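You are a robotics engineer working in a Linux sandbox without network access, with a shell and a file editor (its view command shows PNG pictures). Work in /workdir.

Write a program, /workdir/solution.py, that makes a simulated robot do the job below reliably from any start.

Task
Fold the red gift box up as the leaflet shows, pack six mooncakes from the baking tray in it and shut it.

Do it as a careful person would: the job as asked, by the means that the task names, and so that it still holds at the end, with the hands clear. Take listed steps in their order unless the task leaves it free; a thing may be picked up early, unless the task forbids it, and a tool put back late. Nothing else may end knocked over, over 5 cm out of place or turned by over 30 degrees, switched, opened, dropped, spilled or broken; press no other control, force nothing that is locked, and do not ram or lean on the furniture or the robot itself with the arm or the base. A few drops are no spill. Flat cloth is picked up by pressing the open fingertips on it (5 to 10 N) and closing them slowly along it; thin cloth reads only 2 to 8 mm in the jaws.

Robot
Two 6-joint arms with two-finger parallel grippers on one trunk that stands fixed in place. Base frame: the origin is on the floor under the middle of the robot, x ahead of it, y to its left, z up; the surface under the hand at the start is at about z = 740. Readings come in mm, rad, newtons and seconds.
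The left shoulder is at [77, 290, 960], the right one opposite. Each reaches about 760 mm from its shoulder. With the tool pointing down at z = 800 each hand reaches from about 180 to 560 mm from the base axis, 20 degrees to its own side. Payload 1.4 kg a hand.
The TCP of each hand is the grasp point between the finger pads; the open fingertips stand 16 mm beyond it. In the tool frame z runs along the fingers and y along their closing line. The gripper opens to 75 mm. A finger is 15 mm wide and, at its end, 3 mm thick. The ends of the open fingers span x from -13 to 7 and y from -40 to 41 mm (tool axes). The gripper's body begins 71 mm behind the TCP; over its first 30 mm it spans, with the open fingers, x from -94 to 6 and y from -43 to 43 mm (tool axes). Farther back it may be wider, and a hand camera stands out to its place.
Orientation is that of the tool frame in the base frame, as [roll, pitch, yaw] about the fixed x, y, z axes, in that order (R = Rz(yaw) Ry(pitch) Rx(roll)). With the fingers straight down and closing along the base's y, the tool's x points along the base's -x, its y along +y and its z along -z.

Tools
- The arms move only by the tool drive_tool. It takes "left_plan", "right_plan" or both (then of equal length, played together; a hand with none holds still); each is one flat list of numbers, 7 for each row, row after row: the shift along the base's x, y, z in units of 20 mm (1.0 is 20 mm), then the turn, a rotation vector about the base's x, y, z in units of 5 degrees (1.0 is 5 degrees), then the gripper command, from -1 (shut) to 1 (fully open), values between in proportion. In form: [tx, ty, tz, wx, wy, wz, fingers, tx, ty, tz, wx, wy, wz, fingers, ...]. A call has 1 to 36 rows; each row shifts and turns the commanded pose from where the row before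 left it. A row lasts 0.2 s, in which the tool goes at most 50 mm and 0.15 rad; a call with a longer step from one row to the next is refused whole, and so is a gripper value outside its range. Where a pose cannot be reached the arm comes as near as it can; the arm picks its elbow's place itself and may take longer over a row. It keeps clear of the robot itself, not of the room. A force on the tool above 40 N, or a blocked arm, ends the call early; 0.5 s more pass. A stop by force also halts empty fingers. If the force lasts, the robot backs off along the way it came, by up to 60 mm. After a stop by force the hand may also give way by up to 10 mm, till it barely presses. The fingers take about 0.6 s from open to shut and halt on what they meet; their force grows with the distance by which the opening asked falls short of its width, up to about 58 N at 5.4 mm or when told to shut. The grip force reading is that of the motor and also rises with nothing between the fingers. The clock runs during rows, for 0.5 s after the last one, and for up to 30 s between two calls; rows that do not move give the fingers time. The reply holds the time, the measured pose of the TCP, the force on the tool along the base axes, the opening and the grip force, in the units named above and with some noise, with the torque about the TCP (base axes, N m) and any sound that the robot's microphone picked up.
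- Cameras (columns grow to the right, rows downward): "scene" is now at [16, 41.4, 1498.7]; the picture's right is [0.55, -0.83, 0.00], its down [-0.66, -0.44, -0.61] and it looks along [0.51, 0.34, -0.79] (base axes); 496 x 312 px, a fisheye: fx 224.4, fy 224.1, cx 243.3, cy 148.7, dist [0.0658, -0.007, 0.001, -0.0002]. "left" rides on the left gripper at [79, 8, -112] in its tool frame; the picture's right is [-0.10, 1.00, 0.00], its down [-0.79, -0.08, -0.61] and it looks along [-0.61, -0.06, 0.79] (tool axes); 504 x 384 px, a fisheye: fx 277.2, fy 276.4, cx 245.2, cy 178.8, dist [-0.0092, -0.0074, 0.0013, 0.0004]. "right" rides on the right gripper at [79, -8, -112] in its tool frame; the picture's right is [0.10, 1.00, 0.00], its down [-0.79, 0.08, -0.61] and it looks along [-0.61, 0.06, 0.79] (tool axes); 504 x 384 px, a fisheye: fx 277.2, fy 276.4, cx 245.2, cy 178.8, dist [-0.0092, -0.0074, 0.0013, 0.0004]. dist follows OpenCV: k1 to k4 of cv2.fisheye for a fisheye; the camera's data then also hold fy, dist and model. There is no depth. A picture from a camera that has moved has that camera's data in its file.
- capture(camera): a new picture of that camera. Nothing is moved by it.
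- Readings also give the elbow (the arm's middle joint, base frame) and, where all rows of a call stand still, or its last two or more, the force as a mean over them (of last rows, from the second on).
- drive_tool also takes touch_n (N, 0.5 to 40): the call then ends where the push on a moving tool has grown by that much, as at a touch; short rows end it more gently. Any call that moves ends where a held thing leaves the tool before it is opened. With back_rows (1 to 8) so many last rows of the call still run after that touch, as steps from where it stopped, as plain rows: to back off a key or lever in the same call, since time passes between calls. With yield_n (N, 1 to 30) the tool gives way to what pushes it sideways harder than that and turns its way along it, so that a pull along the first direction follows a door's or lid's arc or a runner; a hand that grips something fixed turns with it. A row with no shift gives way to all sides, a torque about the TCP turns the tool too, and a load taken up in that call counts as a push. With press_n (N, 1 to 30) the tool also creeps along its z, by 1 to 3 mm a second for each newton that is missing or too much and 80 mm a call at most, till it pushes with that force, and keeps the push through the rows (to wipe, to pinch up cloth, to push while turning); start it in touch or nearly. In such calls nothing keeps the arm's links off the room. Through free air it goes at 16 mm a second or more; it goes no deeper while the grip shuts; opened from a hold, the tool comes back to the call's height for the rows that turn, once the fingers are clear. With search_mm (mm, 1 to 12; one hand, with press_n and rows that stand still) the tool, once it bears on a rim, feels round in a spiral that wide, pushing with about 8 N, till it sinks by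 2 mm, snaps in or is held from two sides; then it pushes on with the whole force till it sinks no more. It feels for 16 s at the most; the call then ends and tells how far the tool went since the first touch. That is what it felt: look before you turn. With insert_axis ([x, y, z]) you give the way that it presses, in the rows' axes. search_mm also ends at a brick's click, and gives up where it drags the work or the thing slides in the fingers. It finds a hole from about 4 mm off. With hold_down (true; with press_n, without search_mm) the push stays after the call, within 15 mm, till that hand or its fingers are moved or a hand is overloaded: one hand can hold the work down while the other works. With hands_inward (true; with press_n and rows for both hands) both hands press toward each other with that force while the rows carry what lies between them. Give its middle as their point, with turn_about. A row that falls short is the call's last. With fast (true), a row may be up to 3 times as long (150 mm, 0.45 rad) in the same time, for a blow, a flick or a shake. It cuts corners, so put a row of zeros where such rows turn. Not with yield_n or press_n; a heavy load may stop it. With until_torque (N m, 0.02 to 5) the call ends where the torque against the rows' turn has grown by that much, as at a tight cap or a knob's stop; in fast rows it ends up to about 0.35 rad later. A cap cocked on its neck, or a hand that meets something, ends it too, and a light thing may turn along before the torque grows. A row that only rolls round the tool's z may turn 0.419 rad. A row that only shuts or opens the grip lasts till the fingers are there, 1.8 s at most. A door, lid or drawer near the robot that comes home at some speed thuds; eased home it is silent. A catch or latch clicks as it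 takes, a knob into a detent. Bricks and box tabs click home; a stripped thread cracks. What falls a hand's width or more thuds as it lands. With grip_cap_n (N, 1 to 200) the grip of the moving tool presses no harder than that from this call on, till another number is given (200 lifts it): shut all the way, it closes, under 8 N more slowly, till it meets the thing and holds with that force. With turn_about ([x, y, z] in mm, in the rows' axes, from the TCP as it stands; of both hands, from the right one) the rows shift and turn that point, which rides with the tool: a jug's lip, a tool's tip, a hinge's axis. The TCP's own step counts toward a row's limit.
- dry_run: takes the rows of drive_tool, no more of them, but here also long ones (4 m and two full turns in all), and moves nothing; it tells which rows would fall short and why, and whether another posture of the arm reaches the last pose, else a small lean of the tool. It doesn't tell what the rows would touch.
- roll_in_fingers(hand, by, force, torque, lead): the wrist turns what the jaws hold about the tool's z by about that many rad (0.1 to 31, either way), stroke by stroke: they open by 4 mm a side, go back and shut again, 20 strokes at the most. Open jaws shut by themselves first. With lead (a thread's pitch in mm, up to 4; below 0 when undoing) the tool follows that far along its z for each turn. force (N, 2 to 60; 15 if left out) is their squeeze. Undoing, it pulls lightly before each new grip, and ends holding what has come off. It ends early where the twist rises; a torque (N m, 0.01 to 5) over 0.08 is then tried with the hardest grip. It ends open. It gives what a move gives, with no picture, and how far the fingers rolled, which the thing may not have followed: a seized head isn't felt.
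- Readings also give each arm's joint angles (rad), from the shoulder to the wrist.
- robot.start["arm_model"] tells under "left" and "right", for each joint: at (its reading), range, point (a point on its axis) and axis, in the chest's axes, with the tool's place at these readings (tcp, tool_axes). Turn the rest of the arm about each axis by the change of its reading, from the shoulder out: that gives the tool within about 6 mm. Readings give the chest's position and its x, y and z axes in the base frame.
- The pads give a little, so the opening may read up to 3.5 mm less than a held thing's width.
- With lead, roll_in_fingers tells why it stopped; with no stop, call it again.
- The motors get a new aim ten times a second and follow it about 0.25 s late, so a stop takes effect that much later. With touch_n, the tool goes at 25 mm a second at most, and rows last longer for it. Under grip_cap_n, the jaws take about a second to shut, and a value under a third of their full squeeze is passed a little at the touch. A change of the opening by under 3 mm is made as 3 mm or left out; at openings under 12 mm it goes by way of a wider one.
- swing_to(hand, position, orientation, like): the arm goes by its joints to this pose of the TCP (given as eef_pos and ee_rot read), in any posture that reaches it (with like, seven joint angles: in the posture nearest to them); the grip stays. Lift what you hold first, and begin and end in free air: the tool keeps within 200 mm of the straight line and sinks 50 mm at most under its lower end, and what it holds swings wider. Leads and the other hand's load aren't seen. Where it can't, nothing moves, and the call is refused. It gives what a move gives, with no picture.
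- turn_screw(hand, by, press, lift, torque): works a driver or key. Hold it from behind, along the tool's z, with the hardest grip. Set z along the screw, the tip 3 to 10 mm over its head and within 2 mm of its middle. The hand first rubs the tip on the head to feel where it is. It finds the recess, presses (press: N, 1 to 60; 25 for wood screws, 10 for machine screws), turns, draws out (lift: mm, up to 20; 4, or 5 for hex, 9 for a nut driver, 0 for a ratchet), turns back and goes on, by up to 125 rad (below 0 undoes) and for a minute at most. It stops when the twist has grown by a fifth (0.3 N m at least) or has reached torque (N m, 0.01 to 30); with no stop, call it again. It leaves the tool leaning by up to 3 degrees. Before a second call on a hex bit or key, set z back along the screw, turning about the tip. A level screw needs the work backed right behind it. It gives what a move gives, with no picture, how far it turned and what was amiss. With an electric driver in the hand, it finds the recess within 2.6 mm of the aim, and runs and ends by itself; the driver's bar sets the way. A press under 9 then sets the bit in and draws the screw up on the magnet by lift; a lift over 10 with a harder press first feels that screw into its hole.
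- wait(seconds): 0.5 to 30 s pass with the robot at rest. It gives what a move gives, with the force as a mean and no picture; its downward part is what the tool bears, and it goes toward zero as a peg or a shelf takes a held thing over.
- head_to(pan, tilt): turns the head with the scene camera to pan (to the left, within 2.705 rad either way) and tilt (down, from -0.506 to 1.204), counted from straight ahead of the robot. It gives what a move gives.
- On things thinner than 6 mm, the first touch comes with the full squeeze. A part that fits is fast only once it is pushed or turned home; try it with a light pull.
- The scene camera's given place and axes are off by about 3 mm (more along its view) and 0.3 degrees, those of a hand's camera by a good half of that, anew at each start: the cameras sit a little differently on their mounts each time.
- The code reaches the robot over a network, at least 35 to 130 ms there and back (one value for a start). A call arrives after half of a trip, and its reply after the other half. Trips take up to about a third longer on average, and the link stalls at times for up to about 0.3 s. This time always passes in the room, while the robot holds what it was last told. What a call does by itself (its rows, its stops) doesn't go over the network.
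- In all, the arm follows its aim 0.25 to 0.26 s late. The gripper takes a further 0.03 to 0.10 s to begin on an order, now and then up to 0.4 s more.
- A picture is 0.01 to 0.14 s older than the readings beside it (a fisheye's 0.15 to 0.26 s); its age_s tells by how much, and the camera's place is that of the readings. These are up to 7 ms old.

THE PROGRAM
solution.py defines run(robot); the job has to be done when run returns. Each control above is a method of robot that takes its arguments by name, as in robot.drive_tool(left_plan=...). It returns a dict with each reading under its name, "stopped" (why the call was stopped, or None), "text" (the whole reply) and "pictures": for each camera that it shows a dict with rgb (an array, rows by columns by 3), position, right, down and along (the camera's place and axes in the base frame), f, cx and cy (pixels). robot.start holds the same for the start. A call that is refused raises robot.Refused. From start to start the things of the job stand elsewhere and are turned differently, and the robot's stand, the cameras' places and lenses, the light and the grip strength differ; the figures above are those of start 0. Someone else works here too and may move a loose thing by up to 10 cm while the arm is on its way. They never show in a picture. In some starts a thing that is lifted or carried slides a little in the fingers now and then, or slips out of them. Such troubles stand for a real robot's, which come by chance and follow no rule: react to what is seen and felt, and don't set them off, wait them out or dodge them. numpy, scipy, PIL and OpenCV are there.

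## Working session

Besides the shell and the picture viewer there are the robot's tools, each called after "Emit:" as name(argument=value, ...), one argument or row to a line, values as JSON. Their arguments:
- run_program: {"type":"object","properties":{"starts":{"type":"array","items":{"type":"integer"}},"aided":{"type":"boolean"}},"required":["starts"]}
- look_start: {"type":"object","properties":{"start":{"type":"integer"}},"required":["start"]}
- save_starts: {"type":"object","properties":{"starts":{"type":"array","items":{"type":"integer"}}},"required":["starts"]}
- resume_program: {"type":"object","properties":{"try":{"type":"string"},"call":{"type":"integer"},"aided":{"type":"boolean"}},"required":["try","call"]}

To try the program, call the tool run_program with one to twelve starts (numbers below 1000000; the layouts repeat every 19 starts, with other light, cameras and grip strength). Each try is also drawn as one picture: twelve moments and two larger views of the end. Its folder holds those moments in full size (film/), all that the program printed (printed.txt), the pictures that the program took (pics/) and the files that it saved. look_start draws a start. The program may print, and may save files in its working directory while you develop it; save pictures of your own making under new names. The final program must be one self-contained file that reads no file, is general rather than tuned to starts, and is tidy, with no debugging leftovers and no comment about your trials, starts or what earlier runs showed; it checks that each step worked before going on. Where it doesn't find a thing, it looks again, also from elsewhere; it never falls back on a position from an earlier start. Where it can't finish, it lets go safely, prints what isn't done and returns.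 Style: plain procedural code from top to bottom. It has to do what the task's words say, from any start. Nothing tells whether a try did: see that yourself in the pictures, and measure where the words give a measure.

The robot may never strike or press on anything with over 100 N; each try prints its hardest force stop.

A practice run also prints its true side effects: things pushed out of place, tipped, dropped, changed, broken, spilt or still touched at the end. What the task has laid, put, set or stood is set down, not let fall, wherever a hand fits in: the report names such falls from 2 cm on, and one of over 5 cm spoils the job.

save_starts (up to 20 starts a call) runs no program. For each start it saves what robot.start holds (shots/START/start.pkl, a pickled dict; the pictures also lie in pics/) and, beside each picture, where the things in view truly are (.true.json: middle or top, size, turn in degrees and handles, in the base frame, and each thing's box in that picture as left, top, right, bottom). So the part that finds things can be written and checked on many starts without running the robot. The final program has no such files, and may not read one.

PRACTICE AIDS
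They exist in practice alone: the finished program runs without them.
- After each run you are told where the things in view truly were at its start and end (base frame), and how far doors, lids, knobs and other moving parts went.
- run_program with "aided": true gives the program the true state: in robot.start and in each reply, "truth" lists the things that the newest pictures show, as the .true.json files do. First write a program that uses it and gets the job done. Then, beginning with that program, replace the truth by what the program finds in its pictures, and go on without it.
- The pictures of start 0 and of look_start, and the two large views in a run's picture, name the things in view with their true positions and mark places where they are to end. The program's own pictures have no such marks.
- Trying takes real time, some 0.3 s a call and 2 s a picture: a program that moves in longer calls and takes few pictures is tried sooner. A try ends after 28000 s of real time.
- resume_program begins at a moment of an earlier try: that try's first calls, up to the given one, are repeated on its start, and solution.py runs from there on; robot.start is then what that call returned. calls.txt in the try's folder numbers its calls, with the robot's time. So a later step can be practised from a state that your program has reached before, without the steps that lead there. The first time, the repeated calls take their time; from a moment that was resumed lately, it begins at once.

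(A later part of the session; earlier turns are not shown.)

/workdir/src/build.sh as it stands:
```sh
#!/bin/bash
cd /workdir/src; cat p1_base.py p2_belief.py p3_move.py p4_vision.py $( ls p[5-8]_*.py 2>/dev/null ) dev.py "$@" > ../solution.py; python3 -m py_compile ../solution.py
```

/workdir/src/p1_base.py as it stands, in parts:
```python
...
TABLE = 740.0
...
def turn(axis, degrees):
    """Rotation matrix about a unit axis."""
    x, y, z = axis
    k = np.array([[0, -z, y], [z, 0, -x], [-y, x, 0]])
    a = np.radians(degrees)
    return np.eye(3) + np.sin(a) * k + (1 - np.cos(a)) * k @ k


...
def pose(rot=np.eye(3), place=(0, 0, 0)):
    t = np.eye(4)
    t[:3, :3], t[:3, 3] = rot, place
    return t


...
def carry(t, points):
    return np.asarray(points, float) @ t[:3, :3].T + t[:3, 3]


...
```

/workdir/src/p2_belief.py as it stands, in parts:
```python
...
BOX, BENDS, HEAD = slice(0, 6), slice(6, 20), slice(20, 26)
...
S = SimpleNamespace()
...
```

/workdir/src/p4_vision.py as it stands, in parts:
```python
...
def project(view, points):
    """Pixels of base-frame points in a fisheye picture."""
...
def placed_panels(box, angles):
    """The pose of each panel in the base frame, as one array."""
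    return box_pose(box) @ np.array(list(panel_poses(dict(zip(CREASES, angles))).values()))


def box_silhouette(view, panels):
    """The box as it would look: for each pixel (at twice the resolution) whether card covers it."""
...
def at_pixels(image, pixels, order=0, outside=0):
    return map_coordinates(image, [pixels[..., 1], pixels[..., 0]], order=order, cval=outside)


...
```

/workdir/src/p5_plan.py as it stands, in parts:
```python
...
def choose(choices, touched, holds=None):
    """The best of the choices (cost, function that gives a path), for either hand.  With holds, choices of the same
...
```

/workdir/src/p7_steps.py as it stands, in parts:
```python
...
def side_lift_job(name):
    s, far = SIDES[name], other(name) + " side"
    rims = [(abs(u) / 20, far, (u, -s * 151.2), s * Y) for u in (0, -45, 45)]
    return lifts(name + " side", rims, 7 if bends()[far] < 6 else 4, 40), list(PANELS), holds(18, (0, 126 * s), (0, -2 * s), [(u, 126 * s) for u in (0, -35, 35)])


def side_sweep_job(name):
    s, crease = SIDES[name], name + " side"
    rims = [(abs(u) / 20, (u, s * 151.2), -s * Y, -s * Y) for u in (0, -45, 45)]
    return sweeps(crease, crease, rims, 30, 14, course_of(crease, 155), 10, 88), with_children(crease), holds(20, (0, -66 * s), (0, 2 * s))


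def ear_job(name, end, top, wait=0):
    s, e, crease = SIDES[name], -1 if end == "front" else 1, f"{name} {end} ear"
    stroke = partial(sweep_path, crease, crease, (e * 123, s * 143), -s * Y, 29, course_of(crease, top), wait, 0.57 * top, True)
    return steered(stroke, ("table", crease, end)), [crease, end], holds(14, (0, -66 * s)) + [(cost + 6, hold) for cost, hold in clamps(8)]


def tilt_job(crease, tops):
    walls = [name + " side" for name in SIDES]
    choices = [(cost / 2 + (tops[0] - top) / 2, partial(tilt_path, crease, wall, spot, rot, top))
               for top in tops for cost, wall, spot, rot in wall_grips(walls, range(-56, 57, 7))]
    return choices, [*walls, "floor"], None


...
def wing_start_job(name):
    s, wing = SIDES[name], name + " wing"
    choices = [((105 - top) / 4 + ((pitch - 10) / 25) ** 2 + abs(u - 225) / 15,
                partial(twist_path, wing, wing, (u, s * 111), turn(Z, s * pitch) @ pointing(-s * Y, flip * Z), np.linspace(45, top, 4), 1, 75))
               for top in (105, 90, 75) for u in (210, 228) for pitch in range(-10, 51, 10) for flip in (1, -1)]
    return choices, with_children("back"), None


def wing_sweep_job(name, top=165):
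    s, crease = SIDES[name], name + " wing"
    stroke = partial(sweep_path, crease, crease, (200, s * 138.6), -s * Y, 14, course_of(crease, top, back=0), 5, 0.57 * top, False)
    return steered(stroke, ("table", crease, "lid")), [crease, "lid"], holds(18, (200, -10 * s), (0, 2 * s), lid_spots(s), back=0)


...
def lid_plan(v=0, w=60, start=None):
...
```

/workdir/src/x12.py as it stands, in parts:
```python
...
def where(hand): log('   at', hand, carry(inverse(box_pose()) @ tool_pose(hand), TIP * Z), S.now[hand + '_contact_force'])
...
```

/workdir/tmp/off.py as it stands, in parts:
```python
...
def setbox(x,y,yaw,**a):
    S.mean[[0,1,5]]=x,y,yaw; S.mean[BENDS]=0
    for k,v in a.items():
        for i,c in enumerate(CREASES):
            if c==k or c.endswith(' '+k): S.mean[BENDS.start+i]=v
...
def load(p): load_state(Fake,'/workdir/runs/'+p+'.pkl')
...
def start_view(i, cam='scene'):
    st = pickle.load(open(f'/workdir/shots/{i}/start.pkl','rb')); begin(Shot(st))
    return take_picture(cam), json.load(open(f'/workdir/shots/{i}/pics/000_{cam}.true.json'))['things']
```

```bash
cd /workdir; grep -A16 PLAN runs/079_start4/log.txt | cut -c1-150; cd tmp; cat > o2.py <<'E'
exec(open('/workdir/tmp/off.py').read())
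tiles=[]
for i in [1,4,7,9,12,13,16,17]:
    vs,mean=pickle.load(open(f'/workdir/runs/079_start{i}/views.pkl','rb'))
    tiles.append(np.vstack([cv2.resize(vs[k].rgb[:,:,::-1],(372,h)) for k,h in ((0,234),(3,234),(1,280))]))
cv2.imwrite('ortho.jpg',np.vstack([np.hstack(tiles[k:k+4]) for k in range(0,8,4)]))
E
python3 o2.py
```

```text
PLAN    0 drag l (0, 0) z[ 0.  0. -1.]x[-1.  0.  0.]
#15 t=27 l tip [-0.5 -2.1 96.3] e [-0.5 -2.1 -1.7] [] F [-3.3  0.9 -0.3] gap 70.0 0.1  | box=[414 167 741 -17   0] 
#16 look left n=82 ok=1.00 chi=2 box [408.5 170.9 -17.2]  | box=[414 167 741 -17   0]
#18 t=28 l tip [-1.2 -0.6 96.8] e [-1.2 -0.6 -1.2] [] F [ 0.  -0.4  1.1] gap 70.0 0.1  | box=[414 167 741 -17   0] 
#19 t=30 l tip [-0.6 -1.7 12.6] e [-0.6 -1.7 -0.4] [] F [ 0.1 -0.3  1.2] gap 70.0 0.1  | box=[414 167 741 -17   0] 
#20 t=31 l tip [-0.5 -0.7  3.7] e [-0.5 -0.7  0.7] [] F [-0.8  0.3  0.8] gap 70.0 0.2  | box=[414 167 741 -17   0] 
#21 t=32 l tip [-0.1 -0.6  2.8] e [-0.1 -0.6 -0.2] [] F [ 1.6 -0.  12.1] gap 70.0 0.1  | box=[414 167 741 -17   0] 
#22 t=33 l tip [-2.7  9.3  2.6] e [-2.3 -1.  -0.4] [] F [-1.2 -4.5  9.7] gap 70.2 1.5  | box=[417 174 741 -17   0] 
#23 t=34 l tip [-2.  21.1  2.6] e [-1.1  0.3 -0.4] [] F [ 4.3 -2.7  8.7] gap 70.0 0.9  | box=[420 182 741 -17   0] 
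#24 t=35 l tip [-2.6 29.7  2.3] e [-1.3 -1.4 -0.7] [] F [ 1.8 -4.2 10.9] gap 70.0 0.0  | box=[422 187 741 -16   0] 
#25 t=36 l tip [-3.2 41.   2.2] e [-1.6 -0.4 -0.8] [] F [ 0.3 -3.8  5.6] gap 70.2 1.1  | box=[425 194 741 -15   0] 
#26 t=36 l tip [-3.2 40.6  2.1] e [-1.5 -0.8 -0.9] [] F [-1.   0.1  6.8] gap 70.0 0.6  | box=[425 194 741 -15   0] 
#27 t=37 l tip [-2.2 40.8  3.9] e [-0.6 -0.7  0.9] [] F [-0.9 -0.2 -0.3] gap 70.0 0.0  | box=[425 194 742 -15   0] 
#28 t=38 l tip [-2.3 41.4 20.6] e [-0.6 -0.  -2.4] [] F [ 2.5 -0.2 -2. ] gap 70.0 0.0  | box=[425 194 742 -15   0] 
#29 t=40 l tip [-3.2 41.3 95.8] e [-1.5 -0.1 -2.2] [] F [ 0.8 -0.1 -1.6] gap 70.0 0.2  | box=[425 194 742 -15   0] 
#30 look left n=113 ok=1.00 chi=11 box [419.  201.3 -15.1]  | box=[425 194 742 -15   0]
#31 t=42 l tip [-188.8  166.4  245.2] e [-0.3  1.   1.2] [] F [2.9 2.4 0.4] gap 75.0 0.1  | box=[425 194 742 -15   0] 
```

View /workdir/tmp/ortho.jpg

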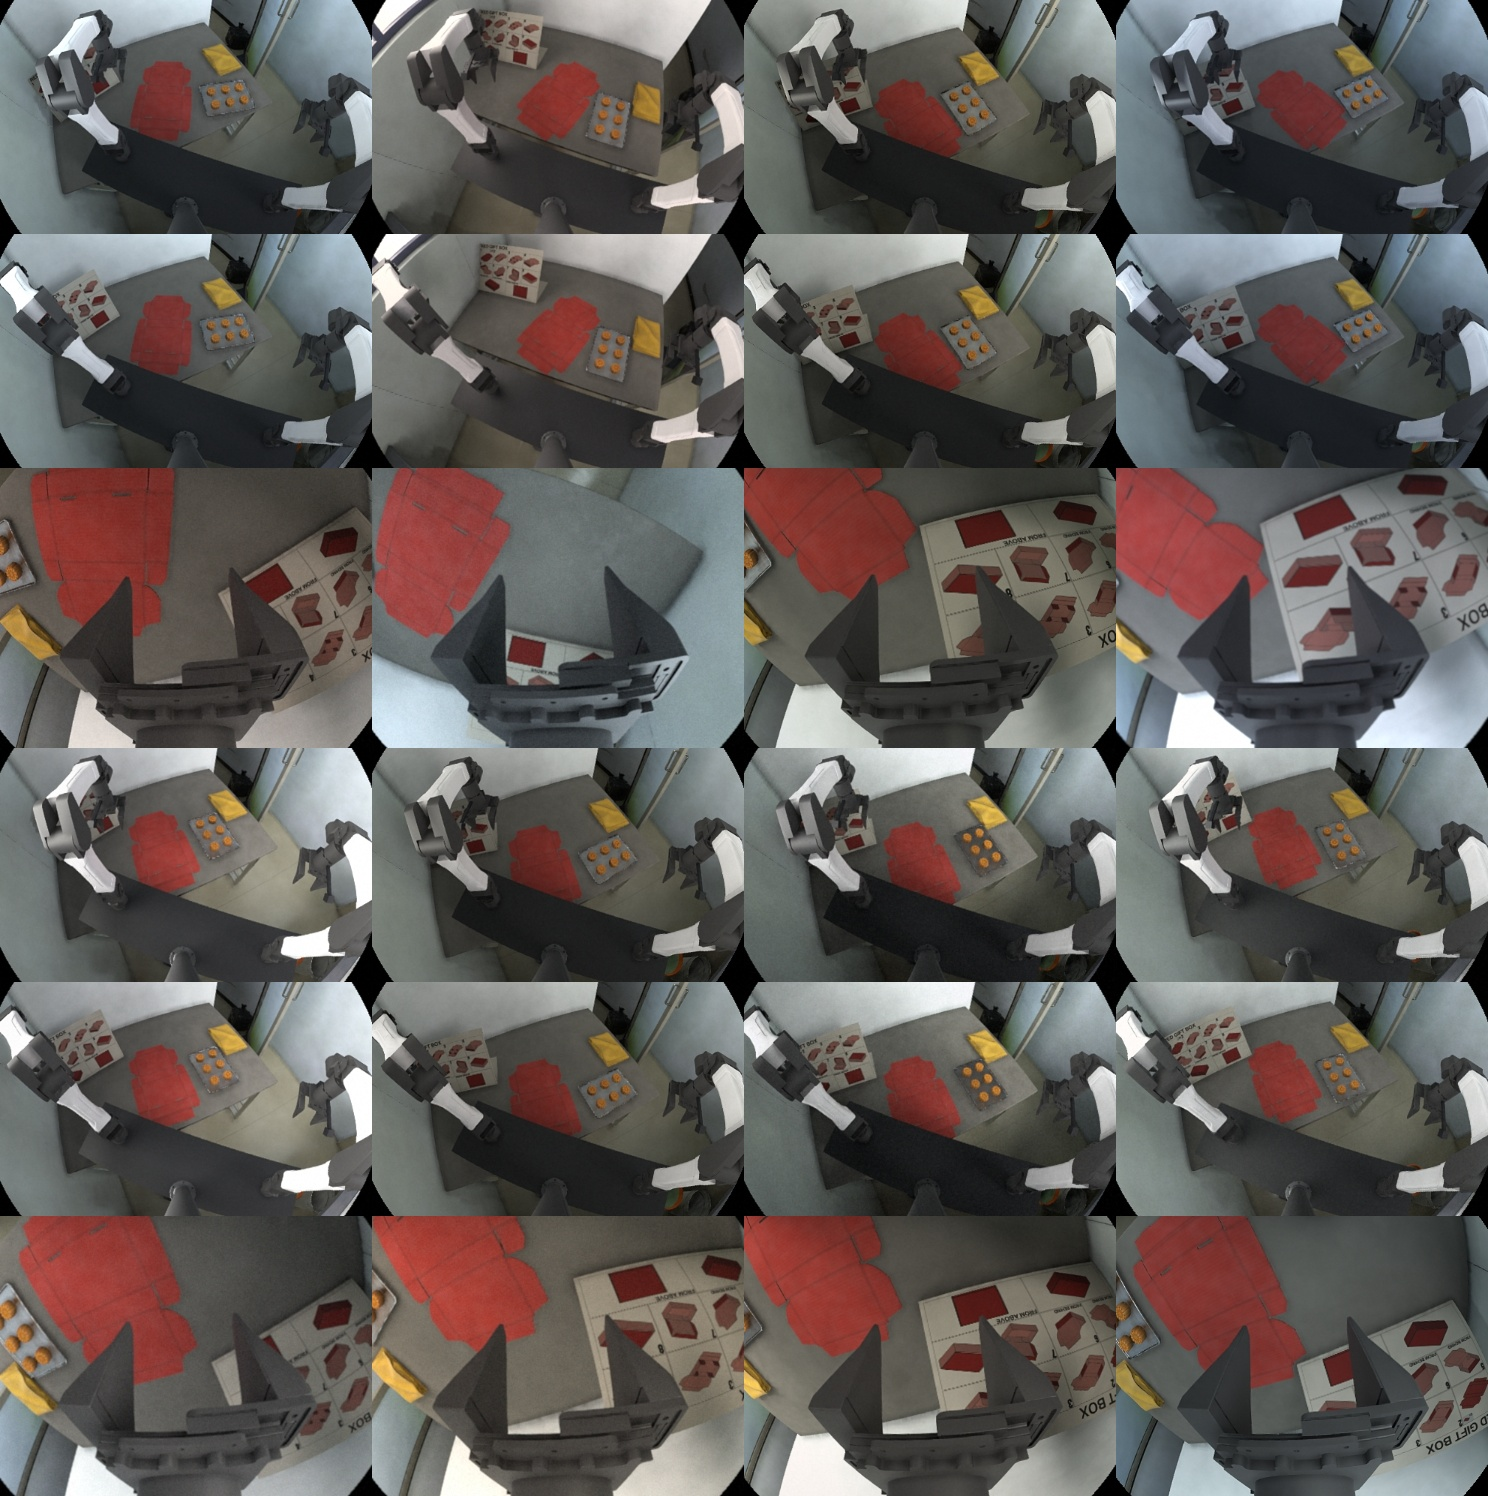

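```bash
cd /workdir; python3 - <<'E'
import json,glob
seen={}
for f in sorted(glob.glob('runs/079_start*/pics/*.true.json')+glob.glob('shots/*/pics/*.true.json')):
    k=f.split('/')[1].replace('079_start','')
    for t in json.load(open(f))['things']:
        if 'leaflet' in t['name'] and k not in seen: seen[k]=t; print(f,{a:b for a,b in t.items() if a!='name'})
E
ls runs/079_start7/pics | head -30
```

```text
000_left.json
000_left.png
000_right.json
000_right.png
000_scene.json
000_scene.png
003_scene.json
003_scene.png
004_left.json
004_left.png
005_right.json
005_right.png
008_scene.json
008_scene.png
009_left.json
009_left.png
013_left.json
013_left.png
015_left.json
015_left.png
019_left.json
019_left.png
036_left.json
036_left.png
039_scene.json
039_scene.png
```

```bash
cd /workdir/tmp; cat > o3.py <<'E'
exec(open('/workdir/tmp/off.py').read())
import pickle
for i in [1,4,7,9,12,13,16,17]:
    st=pickle.load(open(f'/workdir/runs/079_start{i}/state_cal.pkl','rb'))
    for r in (st['last'],st['now']):
        for t in r.get('truth',[]):
            if 'leaflet' in t['name']: print(i,t)
vs,mean=pickle.load(open('/workdir/runs/079_start4/views.pkl','rb'))
a=cv2.resize(vs[3].rgb[0:120,110:260,::-1],None,fx=5,fy=5,interpolation=cv2.INTER_CUBIC)
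vs,mean=pickle.load(open('/workdir/runs/079_start9/views.pkl','rb'))
b=cv2.resize(vs[3].rgb[50:170,40:190,::-1],None,fx=5,fy=5,interpolation=cv2.INTER_CUBIC)
c=cv2.resize(vs[4].rgb[:,:,::-1],(750,570)); d=cv2.resize(vs[1].rgb[:,:,::-1],(750,570))
cv2.imwrite('ortho.jpg',np.vstack([np.hstack([a,b]),np.hstack([c,d])]))
E
python3 o3.py | cut -c1-400
```

```text
7 {'name': 'gift box leaflet', 'centre': [239.0, 637.0, 873.0], 'size': [420.0, 193.0, 265.0], 'yaw': -49.0, 'tilt': 0, 'foot_top_z': [740.0, 1005.0]}
7 {'name': 'gift box leaflet', 'centre': [239.0, 637.0, 873.0], 'size': [420.0, 193.0, 265.0], 'yaw': -49.0, 'tilt': 0, 'foot_top_z': [740.0, 1005.0]}
9 {'name': 'gift box leaflet', 'centre': [246.0, 591.0, 873.0], 'size': [420.0, 193.0, 265.0], 'yaw': -46.0, 'tilt': 0, 'foot_top_z': [740.0, 1005.0]}
9 {'name': 'gift box leaflet', 'centre': [246.0, 591.0, 873.0], 'size': [420.0, 193.0, 265.0], 'yaw': -46.0, 'tilt': 0, 'foot_top_z': [740.0, 1005.0]}
13 {'name': 'gift box leaflet', 'centre': [282.0, 681.0, 873.0], 'size': [420.0, 193.0, 265.0], 'yaw': -57.0, 'tilt': 0, 'foot_top_z': [740.0, 1005.0]}
13 {'name': 'gift box leaflet', 'centre': [282.0, 681.0, 873.0], 'size': [420.0, 193.0, 265.0], 'yaw': -57.0, 'tilt': 0, 'foot_top_z': [740.0, 1005.0]}
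16 {'name': 'gift box leaflet', 'centre': [303.0, 655.0, 873.0], 'size': [420.0, 193.0, 265.0], 'yaw': -51.0, 'tilt': 0, 'foot_top_z': [740.0, 1005.0]}
16 {'name': 'gift box leaflet', 'centre': [303.0, 655.0, 873.0], 'size': [420.0, 193.0, 265.0], 'yaw': -51.0, 'tilt': 0, 'foot_top_z': [740.0, 1005.0]}
17 {'name': 'gift box leaflet', 'centre': [419.0, 703.0, 873.0], 'size': [420.0, 193.0, 265.0], 'yaw': -40.0, 'tilt': 0, 'foot_top_z': [740.0, 1005.0]}
17 {'name': 'gift box leaflet', 'centre': [419.0, 703.0, 873.0], 'size': [420.0, 193.0, 265.0], 'yaw': -40.0, 'tilt': 0, 'foot_top_z': [740.0, 1005.0]}
```

View /workdir/tmp/ortho.jpg

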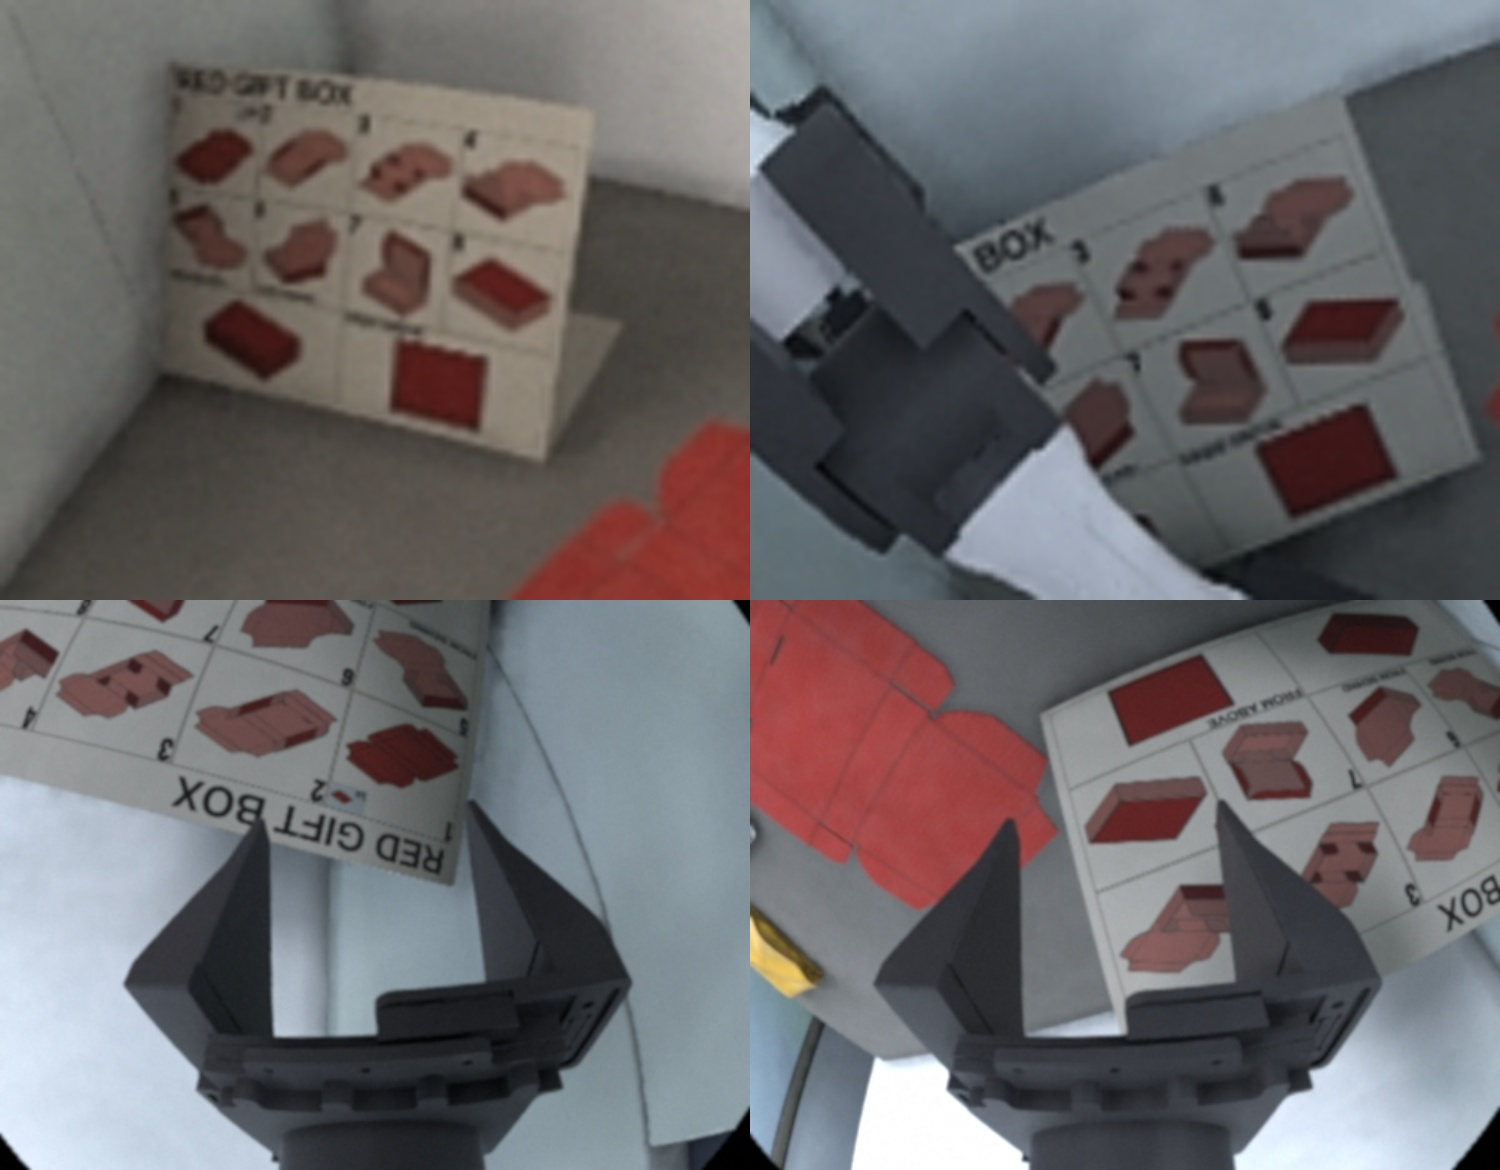

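```bash
cd /workdir/tmp; cat > o4.py <<'E'
exec(open('/workdir/tmp/off.py').read())
L={7:(239,637,-49),9:(246,591,-46),13:(282,681,-57),16:(303,655,-51),17:(419,703,-40)}
tiles=[]
for i,k in ((9,1),(9,3),(17,3),(17,1),(16,1),(7,4)):
    vs,mean=pickle.load(open(f'/workdir/runs/079_start{i}/views.pkl','rb')); v=vs[k]
    x,y,yaw=L[i]; F=pose(turn(Z,yaw),(x,y,740))
    h,w=np.mgrid[320:-20:-1,-230:230]
    P=carry(F,np.stack([w,-96+h*np.sin(np.radians(26.8)),h*np.cos(np.radians(26.8))],-1))
    p=project(v,P).astype(np.float32); im=cv2.remap(v.rgb[:,:,::-1],p[...,0],p[...,1],cv2.INTER_LINEAR)
    for a in range(-200,201,50): cv2.line(im,(a+230,0),(a+230,8),(0,255,255))
    for a in range(0,301,50): cv2.line(im,(0,320-a),(8,320-a),(0,255,255))
    tiles.append(im)
cv2.imwrite('ortho.jpg',np.vstack([np.hstack(tiles[:3]),np.hstack(tiles[3:])]))
E
python3 o4.py
```

```text
(no output)
```

View /workdir/tmp/ortho.jpg

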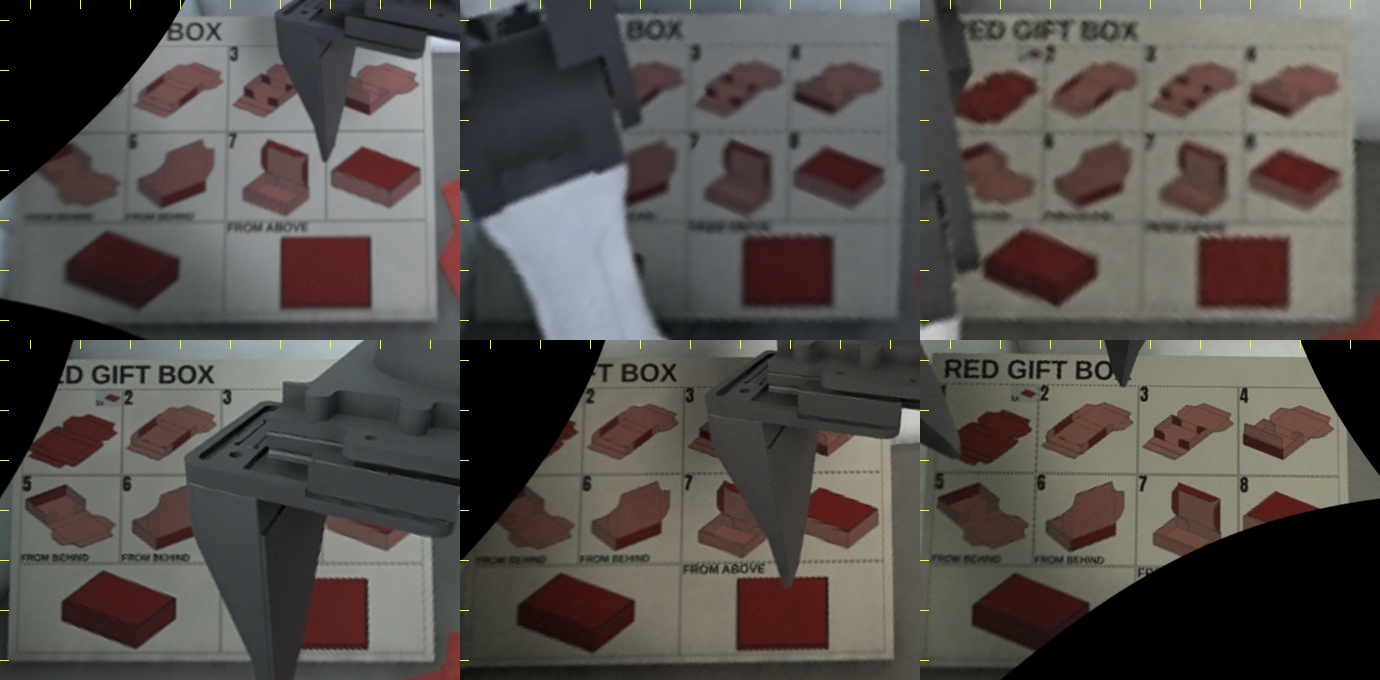

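```bash
cd /workdir/src; cat >> p4_vision.py <<'E'


def leaflet_place(across, up):
    """A point of the leaflet, which leans back on its foot, in the frame of that foot."""
    return np.array([across, 0.45 * up - 96, 0.89 * up])


DRAWINGS = [(w, h, 49, 42) for w in (-150, -50, 50, 150) for h in (142, 230)] + [(w, 48, 72, 44) for w in (-102, 102)]
DRAWING_PROBES = np.array([[leaflet_place(w + a * wide, h + b * high) for a, b in ((-0.3, 0), (0.3, 0), (-1, 0.5), (1, 0.5), (0, 1), (0, -1))]
                           for w, h, wide, high in DRAWINGS])


def find_leaflet(views):
    """The pose of the leaflet's foot, by its ten red drawings, or None."""
    redness = [np.where(v.hidden, np.nan, (v.smooth[..., 0] - v.smooth[..., 1]) / (v.smooth[..., 0] + 8)) for v in views]

    def best_of(places, yaws):
        found = []
        for yaw in yaws:
            points, score = DRAWING_PROBES @ turn(Z, yaw).T + places[:, None, None], 0
            for view, red in zip(views, redness):
                probes = at_pixels(red, project(view, points), outside=np.nan)
                score = score + np.nansum(np.clip(probes[..., :2].min(-1) - probes[..., 2:].max(-1), -0.05, 0.2), 1)
            found.append((score.max(), yaw, tuple(places[score.argmax()])))
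        return max(found)
    _, yaw, place = best_of(np.mgrid[100:900:12, 300:900:12, TABLE:TABLE + 1].reshape(3, -1).T, range(-120, -15, 6))
    score, yaw, place = best_of(place + np.mgrid[-15:16:3, -15:16:3, 0:1].reshape(3, -1).T, range(yaw - 6, yaw + 7))
    log('leaflet', round(score, 2), np.array(place[:2]), yaw)
    return pose(turn(Z, yaw), place) if score > 0.45 else None
E
./build.sh xc.py x14.py; cd ../tmp; cat > o5.py <<'E'
exec(open('/workdir/tmp/off.py').read())
log=print
for i in [1,4,7,9,12,13,16,17]:
    vs,mean=pickle.load(open(f'/workdir/runs/079_start{i}/views.pkl','rb'))
    t=time.time(); print(i,end=' '); find_leaflet(vs[:2])
print(time.time()-t)
for i in range(19):
    vs=[start_view(i,c)[0] for c in ('scene','left')]; print(i,end=' '); find_leaflet(vs)
E
python3 o5.py
```

```text
1 leaflet 0.6 [304. 777.] -12
4 leaflet 1.38 [685. 552.] -88
7 leaflet 1.0 [235. 630.] -50
9 leaflet 1.21 [253. 588.] -53
12 leaflet 0.6 [367. 759.] -36
13 leaflet 0.4 [157. 474.] -111
16 leaflet 0.8 [298. 651.] -48
17 leaflet 0.6 [241. 834.] -30
0.8359682559967041
0 leaflet 0.92 [655. 522.] -107
1 leaflet 0.54 [142. 618.] -107
2 leaflet 0.8 [742. 525.] -54
3 leaflet 1.26 [724. 519.] -89
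4 leaflet 0.83 [655. 336.] -104
5 leaflet 1.1 [766. 435.] -90
6 leaflet 1.06 [727. 540.] -105
7 leaflet 1.0 [235. 657.] -48
8 leaflet 0.4 [256. 693.] -18
9 leaflet 0.45 [124. 624.] -115
10 leaflet 0.44 [268. 771.] -119
11 leaflet 1.24 [853. 423.] -67
12 leaflet 0.4 [301. 711.] -66
13 leaflet 0.2 [253. 678.] -72
14 leaflet 1.4 [757. 438.] -84
15 leaflet 0.82 [331. 645.] -52
16 leaflet 0.4 [331. 711.] -30
17 leaflet 0.6 [607. 540.] -42
18 leaflet 0.8 [715. 435.] -86
```

```bash
cd /workdir/src; python3 - <<'E'
s=open('p4_vision.py').read()
s=s[:s.index("DRAWINGS = [")]
s+='''DRAWINGS = [(w, h) for w in (-150, -50, 50, 150) for h in (142, 230)] + [(-102, 48), (102, 48)]
INKED = [leaflet_place(w + a, h + b) for w, h in DRAWINGS for a, b in ((-20, -6), (20, 6), (0, 14), (0, -14))]
PLAIN = ([leaflet_place(w, h) for w in range(-200, 201, 50) for h in (98, 186, 280)]
         + [leaflet_place(w, h) for w in range(-200, 201, 100) for h in (120, 165, 210, 255)]
         + [leaflet_place(w, h) for w in (-185, -20, 20, 185) for h in (25, 65)])


def find_leaflet(views):
    """The pose of the leaflet's foot, found by its ten red drawings, or None."""
    inks = []
    for view in views:
        red = (view.smooth[..., 0] - view.smooth[..., 1]) / (view.smooth[..., 0] + 8)
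        box = cv2.dilate(box_silhouette(view, placed_panels(S.mean[BOX], S.mean[BENDS]))[::2, ::2], np.ones((15, 15), np.uint8))
        inks.append(np.where(view.hidden | (box > 0), np.nan, np.clip((red - np.median(red) - 0.08) / 0.1, 0, 1)))

    def best_of(places, yaw):
        score = 0
        for view, ink in zip(views, inks):
            inked, plain = (at_pixels(ink, project(view, points @ turn(Z, yaw).T + places[:, None]), outside=np.nan) for points in (INKED, PLAIN))
            score = score + np.nansum(2 * inked - 1, 1) - np.nansum(plain, 1)
        return score.max(), yaw, tuple(places[score.argmax()])
    anywhere, around = np.mgrid[100:900:14, 300:900:14, TABLE:TABLE + 1].reshape(3, -1).T, np.mgrid[-15:16:3, -15:16:3, 0:1].reshape(3, -1).T
    rough = sorted(best_of(anywhere, yaw) for yaw in range(-120, -15, 6))[-4:]
    score, yaw, place = max(best_of(place + around, yaw + more) for _, yaw, place in rough for more in (-3, -1, 1, 3))
    log('leaflet', round(score, 2), np.array(place[:2]), yaw)
    return pose(turn(Z, yaw), place) if score > 10 else None
'''
open('p4_vision.py','w').write(s)
E
./build.sh xc.py x14.py; cd ../tmp; cat > o5.py <<'E'
exec(open('/workdir/tmp/off.py').read())
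log=print
for i in [1,4,7,9,12,13,16,17]:
    vs,S.mean=pickle.load(open(f'/workdir/runs/079_start{i}/views.pkl','rb'))
    t=time.time(); print(i,end=' '); find_leaflet(vs[:2])
print(time.time()-t)
for i in range(19):
    vs=[start_view(i,c)[0] for c in ('scene','left')]; tr=start_view(i)[1]
    b=[t for t in tr if t['name']=='red gift box'][0]; setbox(*b['centre'][:2],b['yaw']+90); print(i,end=' '); find_leaflet(vs)
E
python3 o5.py
```

```text
1 leaflet 26.0 [302. 765.] -37
4 leaflet 33.12 [682. 552.] -89
7 leaflet 37.0 [229. 639.] -49
9 leaflet 46.79 [237. 594.] -45
12 leaflet 20.0 [363. 770.] -23
13 leaflet 30.4 [288. 680.] -59
16 leaflet 34.05 [293. 664.] -51
17 leaflet 25.0 [402. 700.] -45
0.71523118019104
0 leaflet 18.15 [637. 515.] -99
1 leaflet 13.68 [291. 746.] -35
2 leaflet 26.8 [722. 519.] -75
3 leaflet 20.44 [738. 530.] -73
4 leaflet 26.79 [663. 510.] -97
5 leaflet 18.19 [758. 437.] -91
6 leaflet 24.08 [718. 546.] -95
7 leaflet 21.0 [248. 656.] -43
8 leaflet 15.69 [226. 639.] -45
9 leaflet 15.0 [240. 568.] -51
10 leaflet 15.0 [313. 652.] -61
11 leaflet 30.69 [857. 424.] -71
12 leaflet 8.0 [366. 768.] -29
13 leaflet 10.69 [262. 672.] -69
14 leaflet 35.46 [759. 443.] -81
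15 leaflet 20.0 [366. 664.] -29
16 leaflet 17.09 [302. 667.] -53
17 leaflet 18.8 [436. 681.] -43
18 leaflet 11.38 [730. 468.] -85
```

```bash
cd /workdir/tmp; cat > m1.py <<'E'
exec(open('/workdir/tmp/off.py').read())
import itertools
st1=dict(side=86); st2=dict(side=87,ear=90); st3=dict(side=90,ear=90,front=90,top=82,inner=98)
JOBS={'ll':({},lambda:side_lift_job('left')),'rl':({},lambda:side_lift_job('right')),
'ls':(dict(side=12),lambda:side_sweep_job('left')),'rs':(dict(side=12),lambda:side_sweep_job('right')),
'lfe':(st1,lambda:ear_job('left','front',160,3)),'rfe':(st1,lambda:ear_job('right','front',160,3)),
'lbe':(st1,lambda:ear_job('left','back',156,2)),'rbe':(st1,lambda:ear_job('right','back',156,2)),
'fl':(st2,lambda:tilt_job('front',(68,60,52,44))),'fr':({**st2,'front':22},front_roll_job),
'bl':(st3,lambda:tilt_job('back',(66,58,50,42))),
'lwl':({**st3,'back':8},lambda:wing_start_job('left')),'rwl':({**st3,'back':8},lambda:wing_start_job('right')),
'lws':({**st3,'back':8,'wing':48},lambda:wing_sweep_job('left')),'rws':({**st3,'back':8,'wing':48},lambda:wing_sweep_job('right')),
'bs':({**st3,'back':8,'wing':100},back_job),'flap':({**st3,'back':33,'wing':100},flap_job),
'lid':({**st3,'back':33,'wing':100,'flap':50},None)}
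def cost_of(name,p):
    a,job=JOBS[name]; setbox(*p,**a); S.blocks={}
    if job is None: return lid_plan()[0]
    c,touched,h=job(); return choose(c,('table',*touched),h)[0]
if __name__=='__main__':
    part=int(sys.argv[1]); out=open(f'map{part}.txt','a')
    P=list(itertools.product((5,20,35,-10,50),(330,360,390,420,300,450),(130,180,80,230)))[part::2]
    for yaw,x,y in P:
        t=time.time(); r={n:round(min(cost_of(n,(x,y,yaw)),999)) for n in JOBS}
        print(json.dumps([x,y,yaw,r,round(time.time()-t)]),file=out,flush=True)
E
rm -f map?.txt; export OMP_NUM_THREADS=1; (nohup python3 m1.py 0 > m0.out 2>&1 &); (nohup python3 m1.py 1 > m1.out 2>&1 &); sleep 200; cat map0.txt map1.txt m0.out | sed 's/"//g'
```

```text
[330, 130, 5, {ll: 7, rl: 0, ls: 0, rs: 0, lfe: 999, rfe: 24, lbe: 10, rbe: 12, fl: 999, fr: 999, bl: 13, lwl: 0, rwl: 7, lws: 10, rws: 9, bs: 5, flap: 999, lid: 999}, 48]
[330, 80, 5, {ll: 6, rl: 0, ls: 0, rs: 0, lfe: 999, rfe: 24, lbe: 10, rbe: 12, fl: 999, fr: 999, bl: 13, lwl: 0, rwl: 5, lws: 10, rws: 4, bs: 6, flap: 999, lid: 999}, 59]
[360, 130, 5, {ll: 5, rl: 0, ls: 1, rs: 0, lfe: 23, rfe: 15, lbe: 10, rbe: 14, fl: 23, fr: 999, bl: 16, lwl: 0, rwl: 12, lws: 12, rws: 6, bs: 6, flap: 999, lid: 63}, 48]
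[360, 80, 5, {ll: 2, rl: 2, ls: 0, rs: 0, lfe: 16, rfe: 15, lbe: 10, rbe: 10, fl: 16, fr: 999, bl: 16, lwl: 0, rwl: 7, lws: 10, rws: 8, bs: 6, flap: 999, lid: 65}, 41]
[330, 180, 5, {ll: 19, rl: 0, ls: 1, rs: 0, lfe: 999, rfe: 26, lbe: 10, rbe: 12, fl: 999, fr: 999, bl: 13, lwl: 0, rwl: 9, lws: 12, rws: 6, bs: 11, flap: 999, lid: 999}, 43]
[330, 230, 5, {ll: 999, rl: 0, ls: 1, rs: 0, lfe: 999, rfe: 33, lbe: 10, rbe: 45, fl: 999, fr: 999, bl: 13, lwl: 0, rwl: 9, lws: 21, rws: 9, bs: 24, flap: 999, lid: 999}, 40]
[360, 180, 5, {ll: 22, rl: 0, ls: 1, rs: 0, lfe: 23, rfe: 18, lbe: 10, rbe: 23, fl: 16, fr: 999, bl: 15, lwl: 0, rwl: 14, lws: 12, rws: 8, bs: 10, flap: 999, lid: 999}, 42]
[360, 230, 5, {ll: 999, rl: 1, ls: 2, rs: 0, lfe: 24, rfe: 20, lbe: 10, rbe: 56, fl: 16, fr: 999, bl: 16, lwl: 0, rwl: 999, lws: 27, rws: 11, bs: 10, flap: 999, lid: 999}, 39]
```

```bash
cd /workdir/runs; ls 057_start2/*.jpg 064_start2/*.jpg | tr '\n' ' '; grep -E "=====|cheat" 057_start2/log.txt 064_start2/log.txt 065_start2/log.txt 066_start2/log.txt 068_start2/log.txt 069_start2/log.txt 070_start2/log.txt | cut -d: -f2 | tr '\n' ' '
```

```text
057_start2/v050_right.jpg 057_start2/v053_left.jpg 057_start2/v059_left.jpg 057_start2/v062_scene.jpg 057_start2/v064_left.jpg 057_start2/v067_right.jpg 057_start2/v073_right.jpg 057_start2/v076_scene.jpg 057_start2/v078_right.jpg 057_start2/v081_left.jpg 057_start2/v087_left.jpg 057_start2/v090_scene.jpg 057_start2/v092_right.jpg 057_start2/v095_left.jpg 057_start2/v102_left.jpg 057_start2/v105_scene.jpg 057_start2/v107_left.jpg 057_start2/v110_right.jpg 057_start2/v116_right.jpg 057_start2/v119_scene.jpg 057_start2/v121_left.jpg 057_start2/v128_left.jpg 057_start2/v130_scene.jpg 057_start2/v132_left.jpg 057_start2/v135_right.jpg 057_start2/v159_right.jpg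 057_start2/v162_scene.jpg 064_start2/v132_left.jpg 064_start2/v137_right.jpg 064_start2/v161_right.jpg 064_start2/v164_scene.jpg 064_start2/v166_left.jpg 064_start2/v171_left.jpg 064_start2/v173_scene.jpg ===== ls   cheat left side 88 84.9   cheat left back ear 0 -7.5   cheat left front ear 0 -7.5 ===== rs   cheat right side 88 84.0 ===== lbe   cheat left side 87 72.4   cheat left back ear 93 88.7 ===== lfe   cheat left front ear 91 95.1 ===== rfe   cheat right side 86 79.7 ===== fl   cheat front 24 30.3 ===== fr   cheat left side 75 86.2   cheat left back ear 90 70.0   cheat inner 90 1.7   cheat top 90 20.0   cheat front 90 57.1   cheat front 60 49.4 ===== fr   cheat top 90 80.9   cheat inner 90 98.2   cheat left front ear 95 89.6   cheat right side 83 88.8 ===== shift   cheat right front ear 86 89.6 ===== rbe ===== rbe ===== lwl   cheat left wing 5 1.4 ===== lws   cheat left wing 94 1.4 ===== rwl ===== rws   cheat right wing 94 1.4 ===== bs   cheat back 30 0.0   cheat left wing 107 1.4 ===== bl   cheat right back ear 91 87.8 ===== lwl   cheat left wing 47 51.3 ===== rwl ===== lws   cheat left wing 94 51.3 ===== rws   cheat right wing 94 43.8 ===== bs   cheat left wing 90 49.3 ===== rws   cheat right wing 94 98.1 ===== bs   cheat left wing 105 101.6 ===== bs2 ===== flap ===== shift2 ===== flap ===== cake 3 (32, 57)   cheat left front ear 86 89.6 ===== cake 2 (32, -57)   cheat right front ear 87 89.6   cheat left wing 105 101.6 ===== cake 4 (34, 0) ===== cake 1 (-26, 57) ===== cake 0 (-26, -57)     log('=====', name, slot); carry_out(*cake_job(name, slot)); place_cake(name, carry(box_pose(), (*slot, CARD))) 
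```

```bash
cd /workdir/runs; python3 - <<'E'
import cv2,numpy as np,glob
fs=sorted(glob.glob('057_start2/pics/*.png')); 
def pick(n,cam): 
    return cv2.imread(f'057_start2/v{n:03d}_{cam}.jpg')
a=pick(102,'left'); b=pick(116,'right'); c=pick(119,'scene'); d=pick(130,'scene')
top=np.hstack([cv2.resize(x,(756,576)) for x in (a,b)])
bot=np.hstack([cv2.resize(x[100:388,280:658],(756,576),interpolation=cv2.INTER_CUBIC) for x in (c,d)])
cv2.imwrite('../tmp/ortho.jpg',np.vstack([top,bot]))
E
```

```text
(no output)
```

View /workdir/tmp/ortho.jpg

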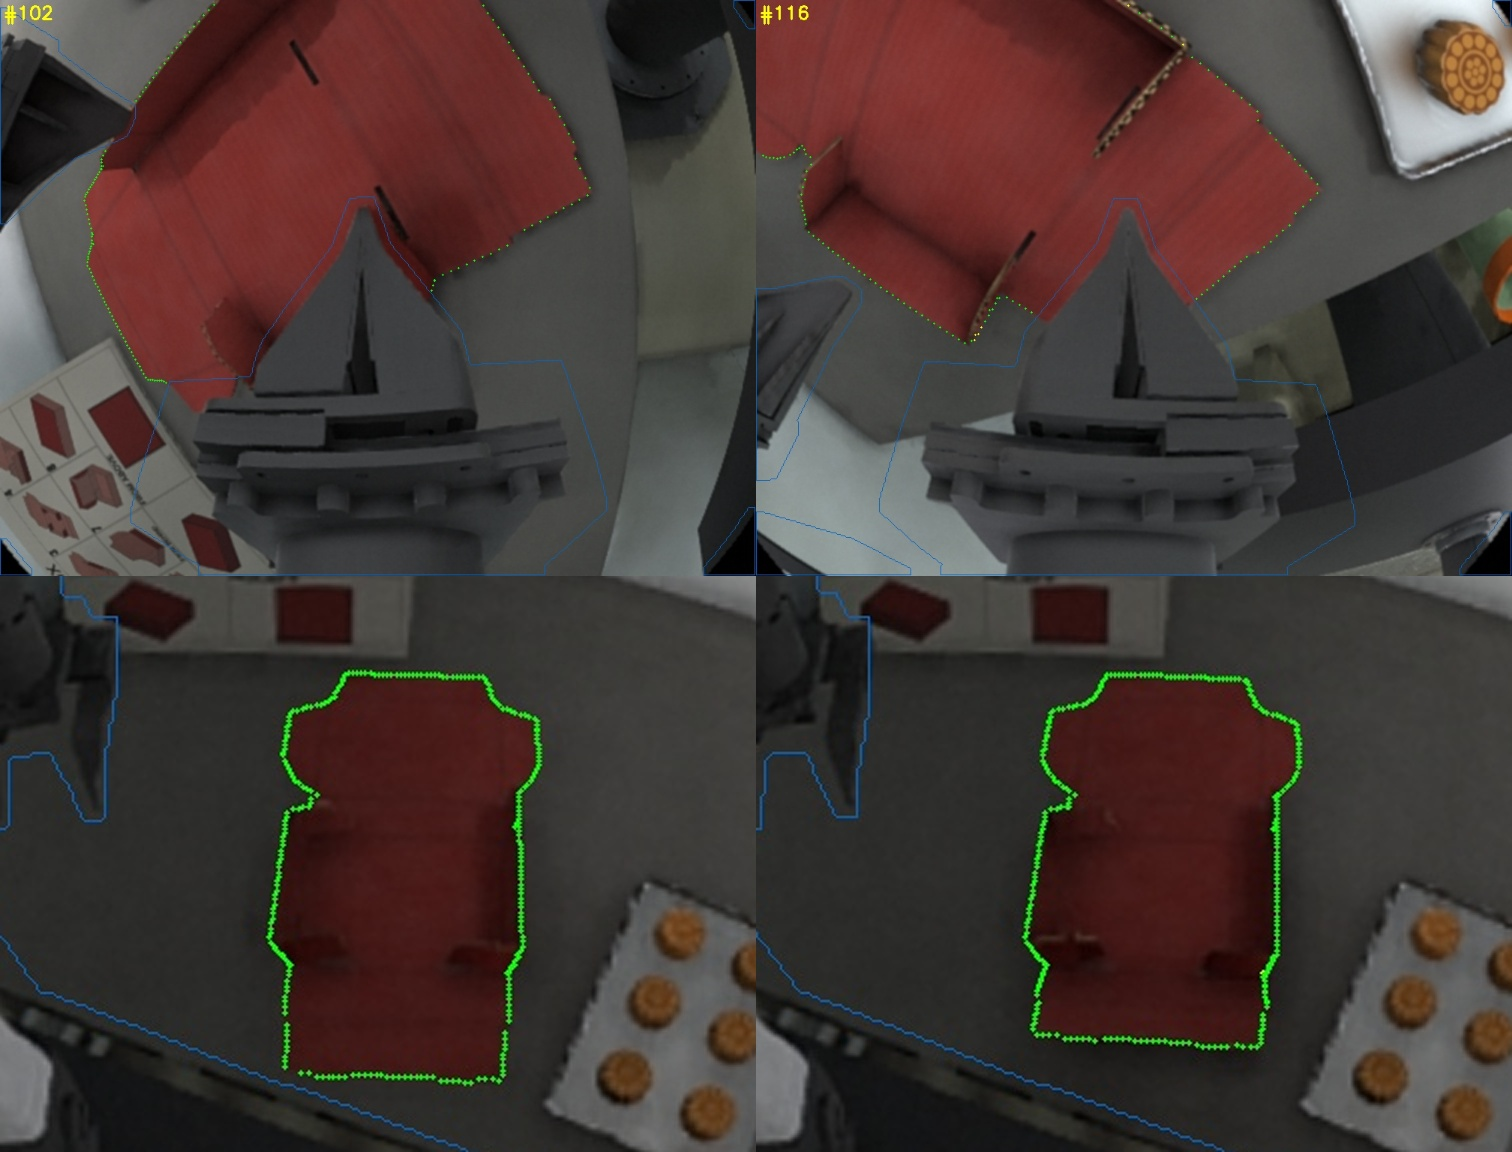

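```bash
cd /workdir; grep -h -o "heard[^|]*" runs/06[0-9]*/log.txt runs/07*/log.txt | cut -c1-120 | sort | uniq -c | head; grep -l DRY runs/0[5-7]*/log.txt | tr '\n' ' '; grep -h DRY runs/0[5-7]*/log.txt | cut -c1-220 | tail -4; python3 - <<'E'
import pickle
st=pickle.load(open('/workdir/runs/064_start2/state_fr.pkl','rb')); print([k for k in st['now']])
E
cat > tmp/showmap.py <<'E'
import json,glob,sys
R=[json.loads(l) for f in glob.glob('/workdir/tmp/'+(sys.argv[2] if len(sys.argv)>2 else 'map?.txt')) for l in open(f)]
M={(x,y,a):r for x,y,a,r,_ in R}
xs,ys,As=(sorted({k[i] for k in M}) for i in range(3))
for g in sys.argv[1].split():
    print(g,' '*3,'   '.join(f'yaw{a:<3} x={xs[0]}..'.ljust(3*len(xs)) for a in As))
    for y in ys[::-1]:
        def c(k):
            if k not in M: return '  .'
            v=max(M[k][n] for n in g.split(',')); return '  -' if v>=999 else f'{v:3d}'
        print(f'  y{y:<4}',' | '.join(''.join(c((x,y,a)) for x in xs) for a in As))
E
wc -l tmp/map?.txt
```

```text
      1 heard: click, click', 'heard=click, click']
      1 heard: click, click']
['stopped', 'text', 'time', 'left_eef_pos', 'left_ee_rot', 'left_contact_force', 'left_wrist_torque', 'left_finger_gap', 'left_grip_force', 'left_joint angles', 'left_elbow', 'right_eef_pos', 'right_ee_rot', 'right_contact_force', 'right_wrist_torque', 'right_finger_gap', 'right_grip_force', 'right_joint angles', 'right_elbow', "left joints allow a turn about the tool's z of", 'chest position', 'chest axes', 'head pan, tilt', 'truth', 'pictures']
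   7 tmp/map0.txt
   8 tmp/map1.txt
  15 total
```

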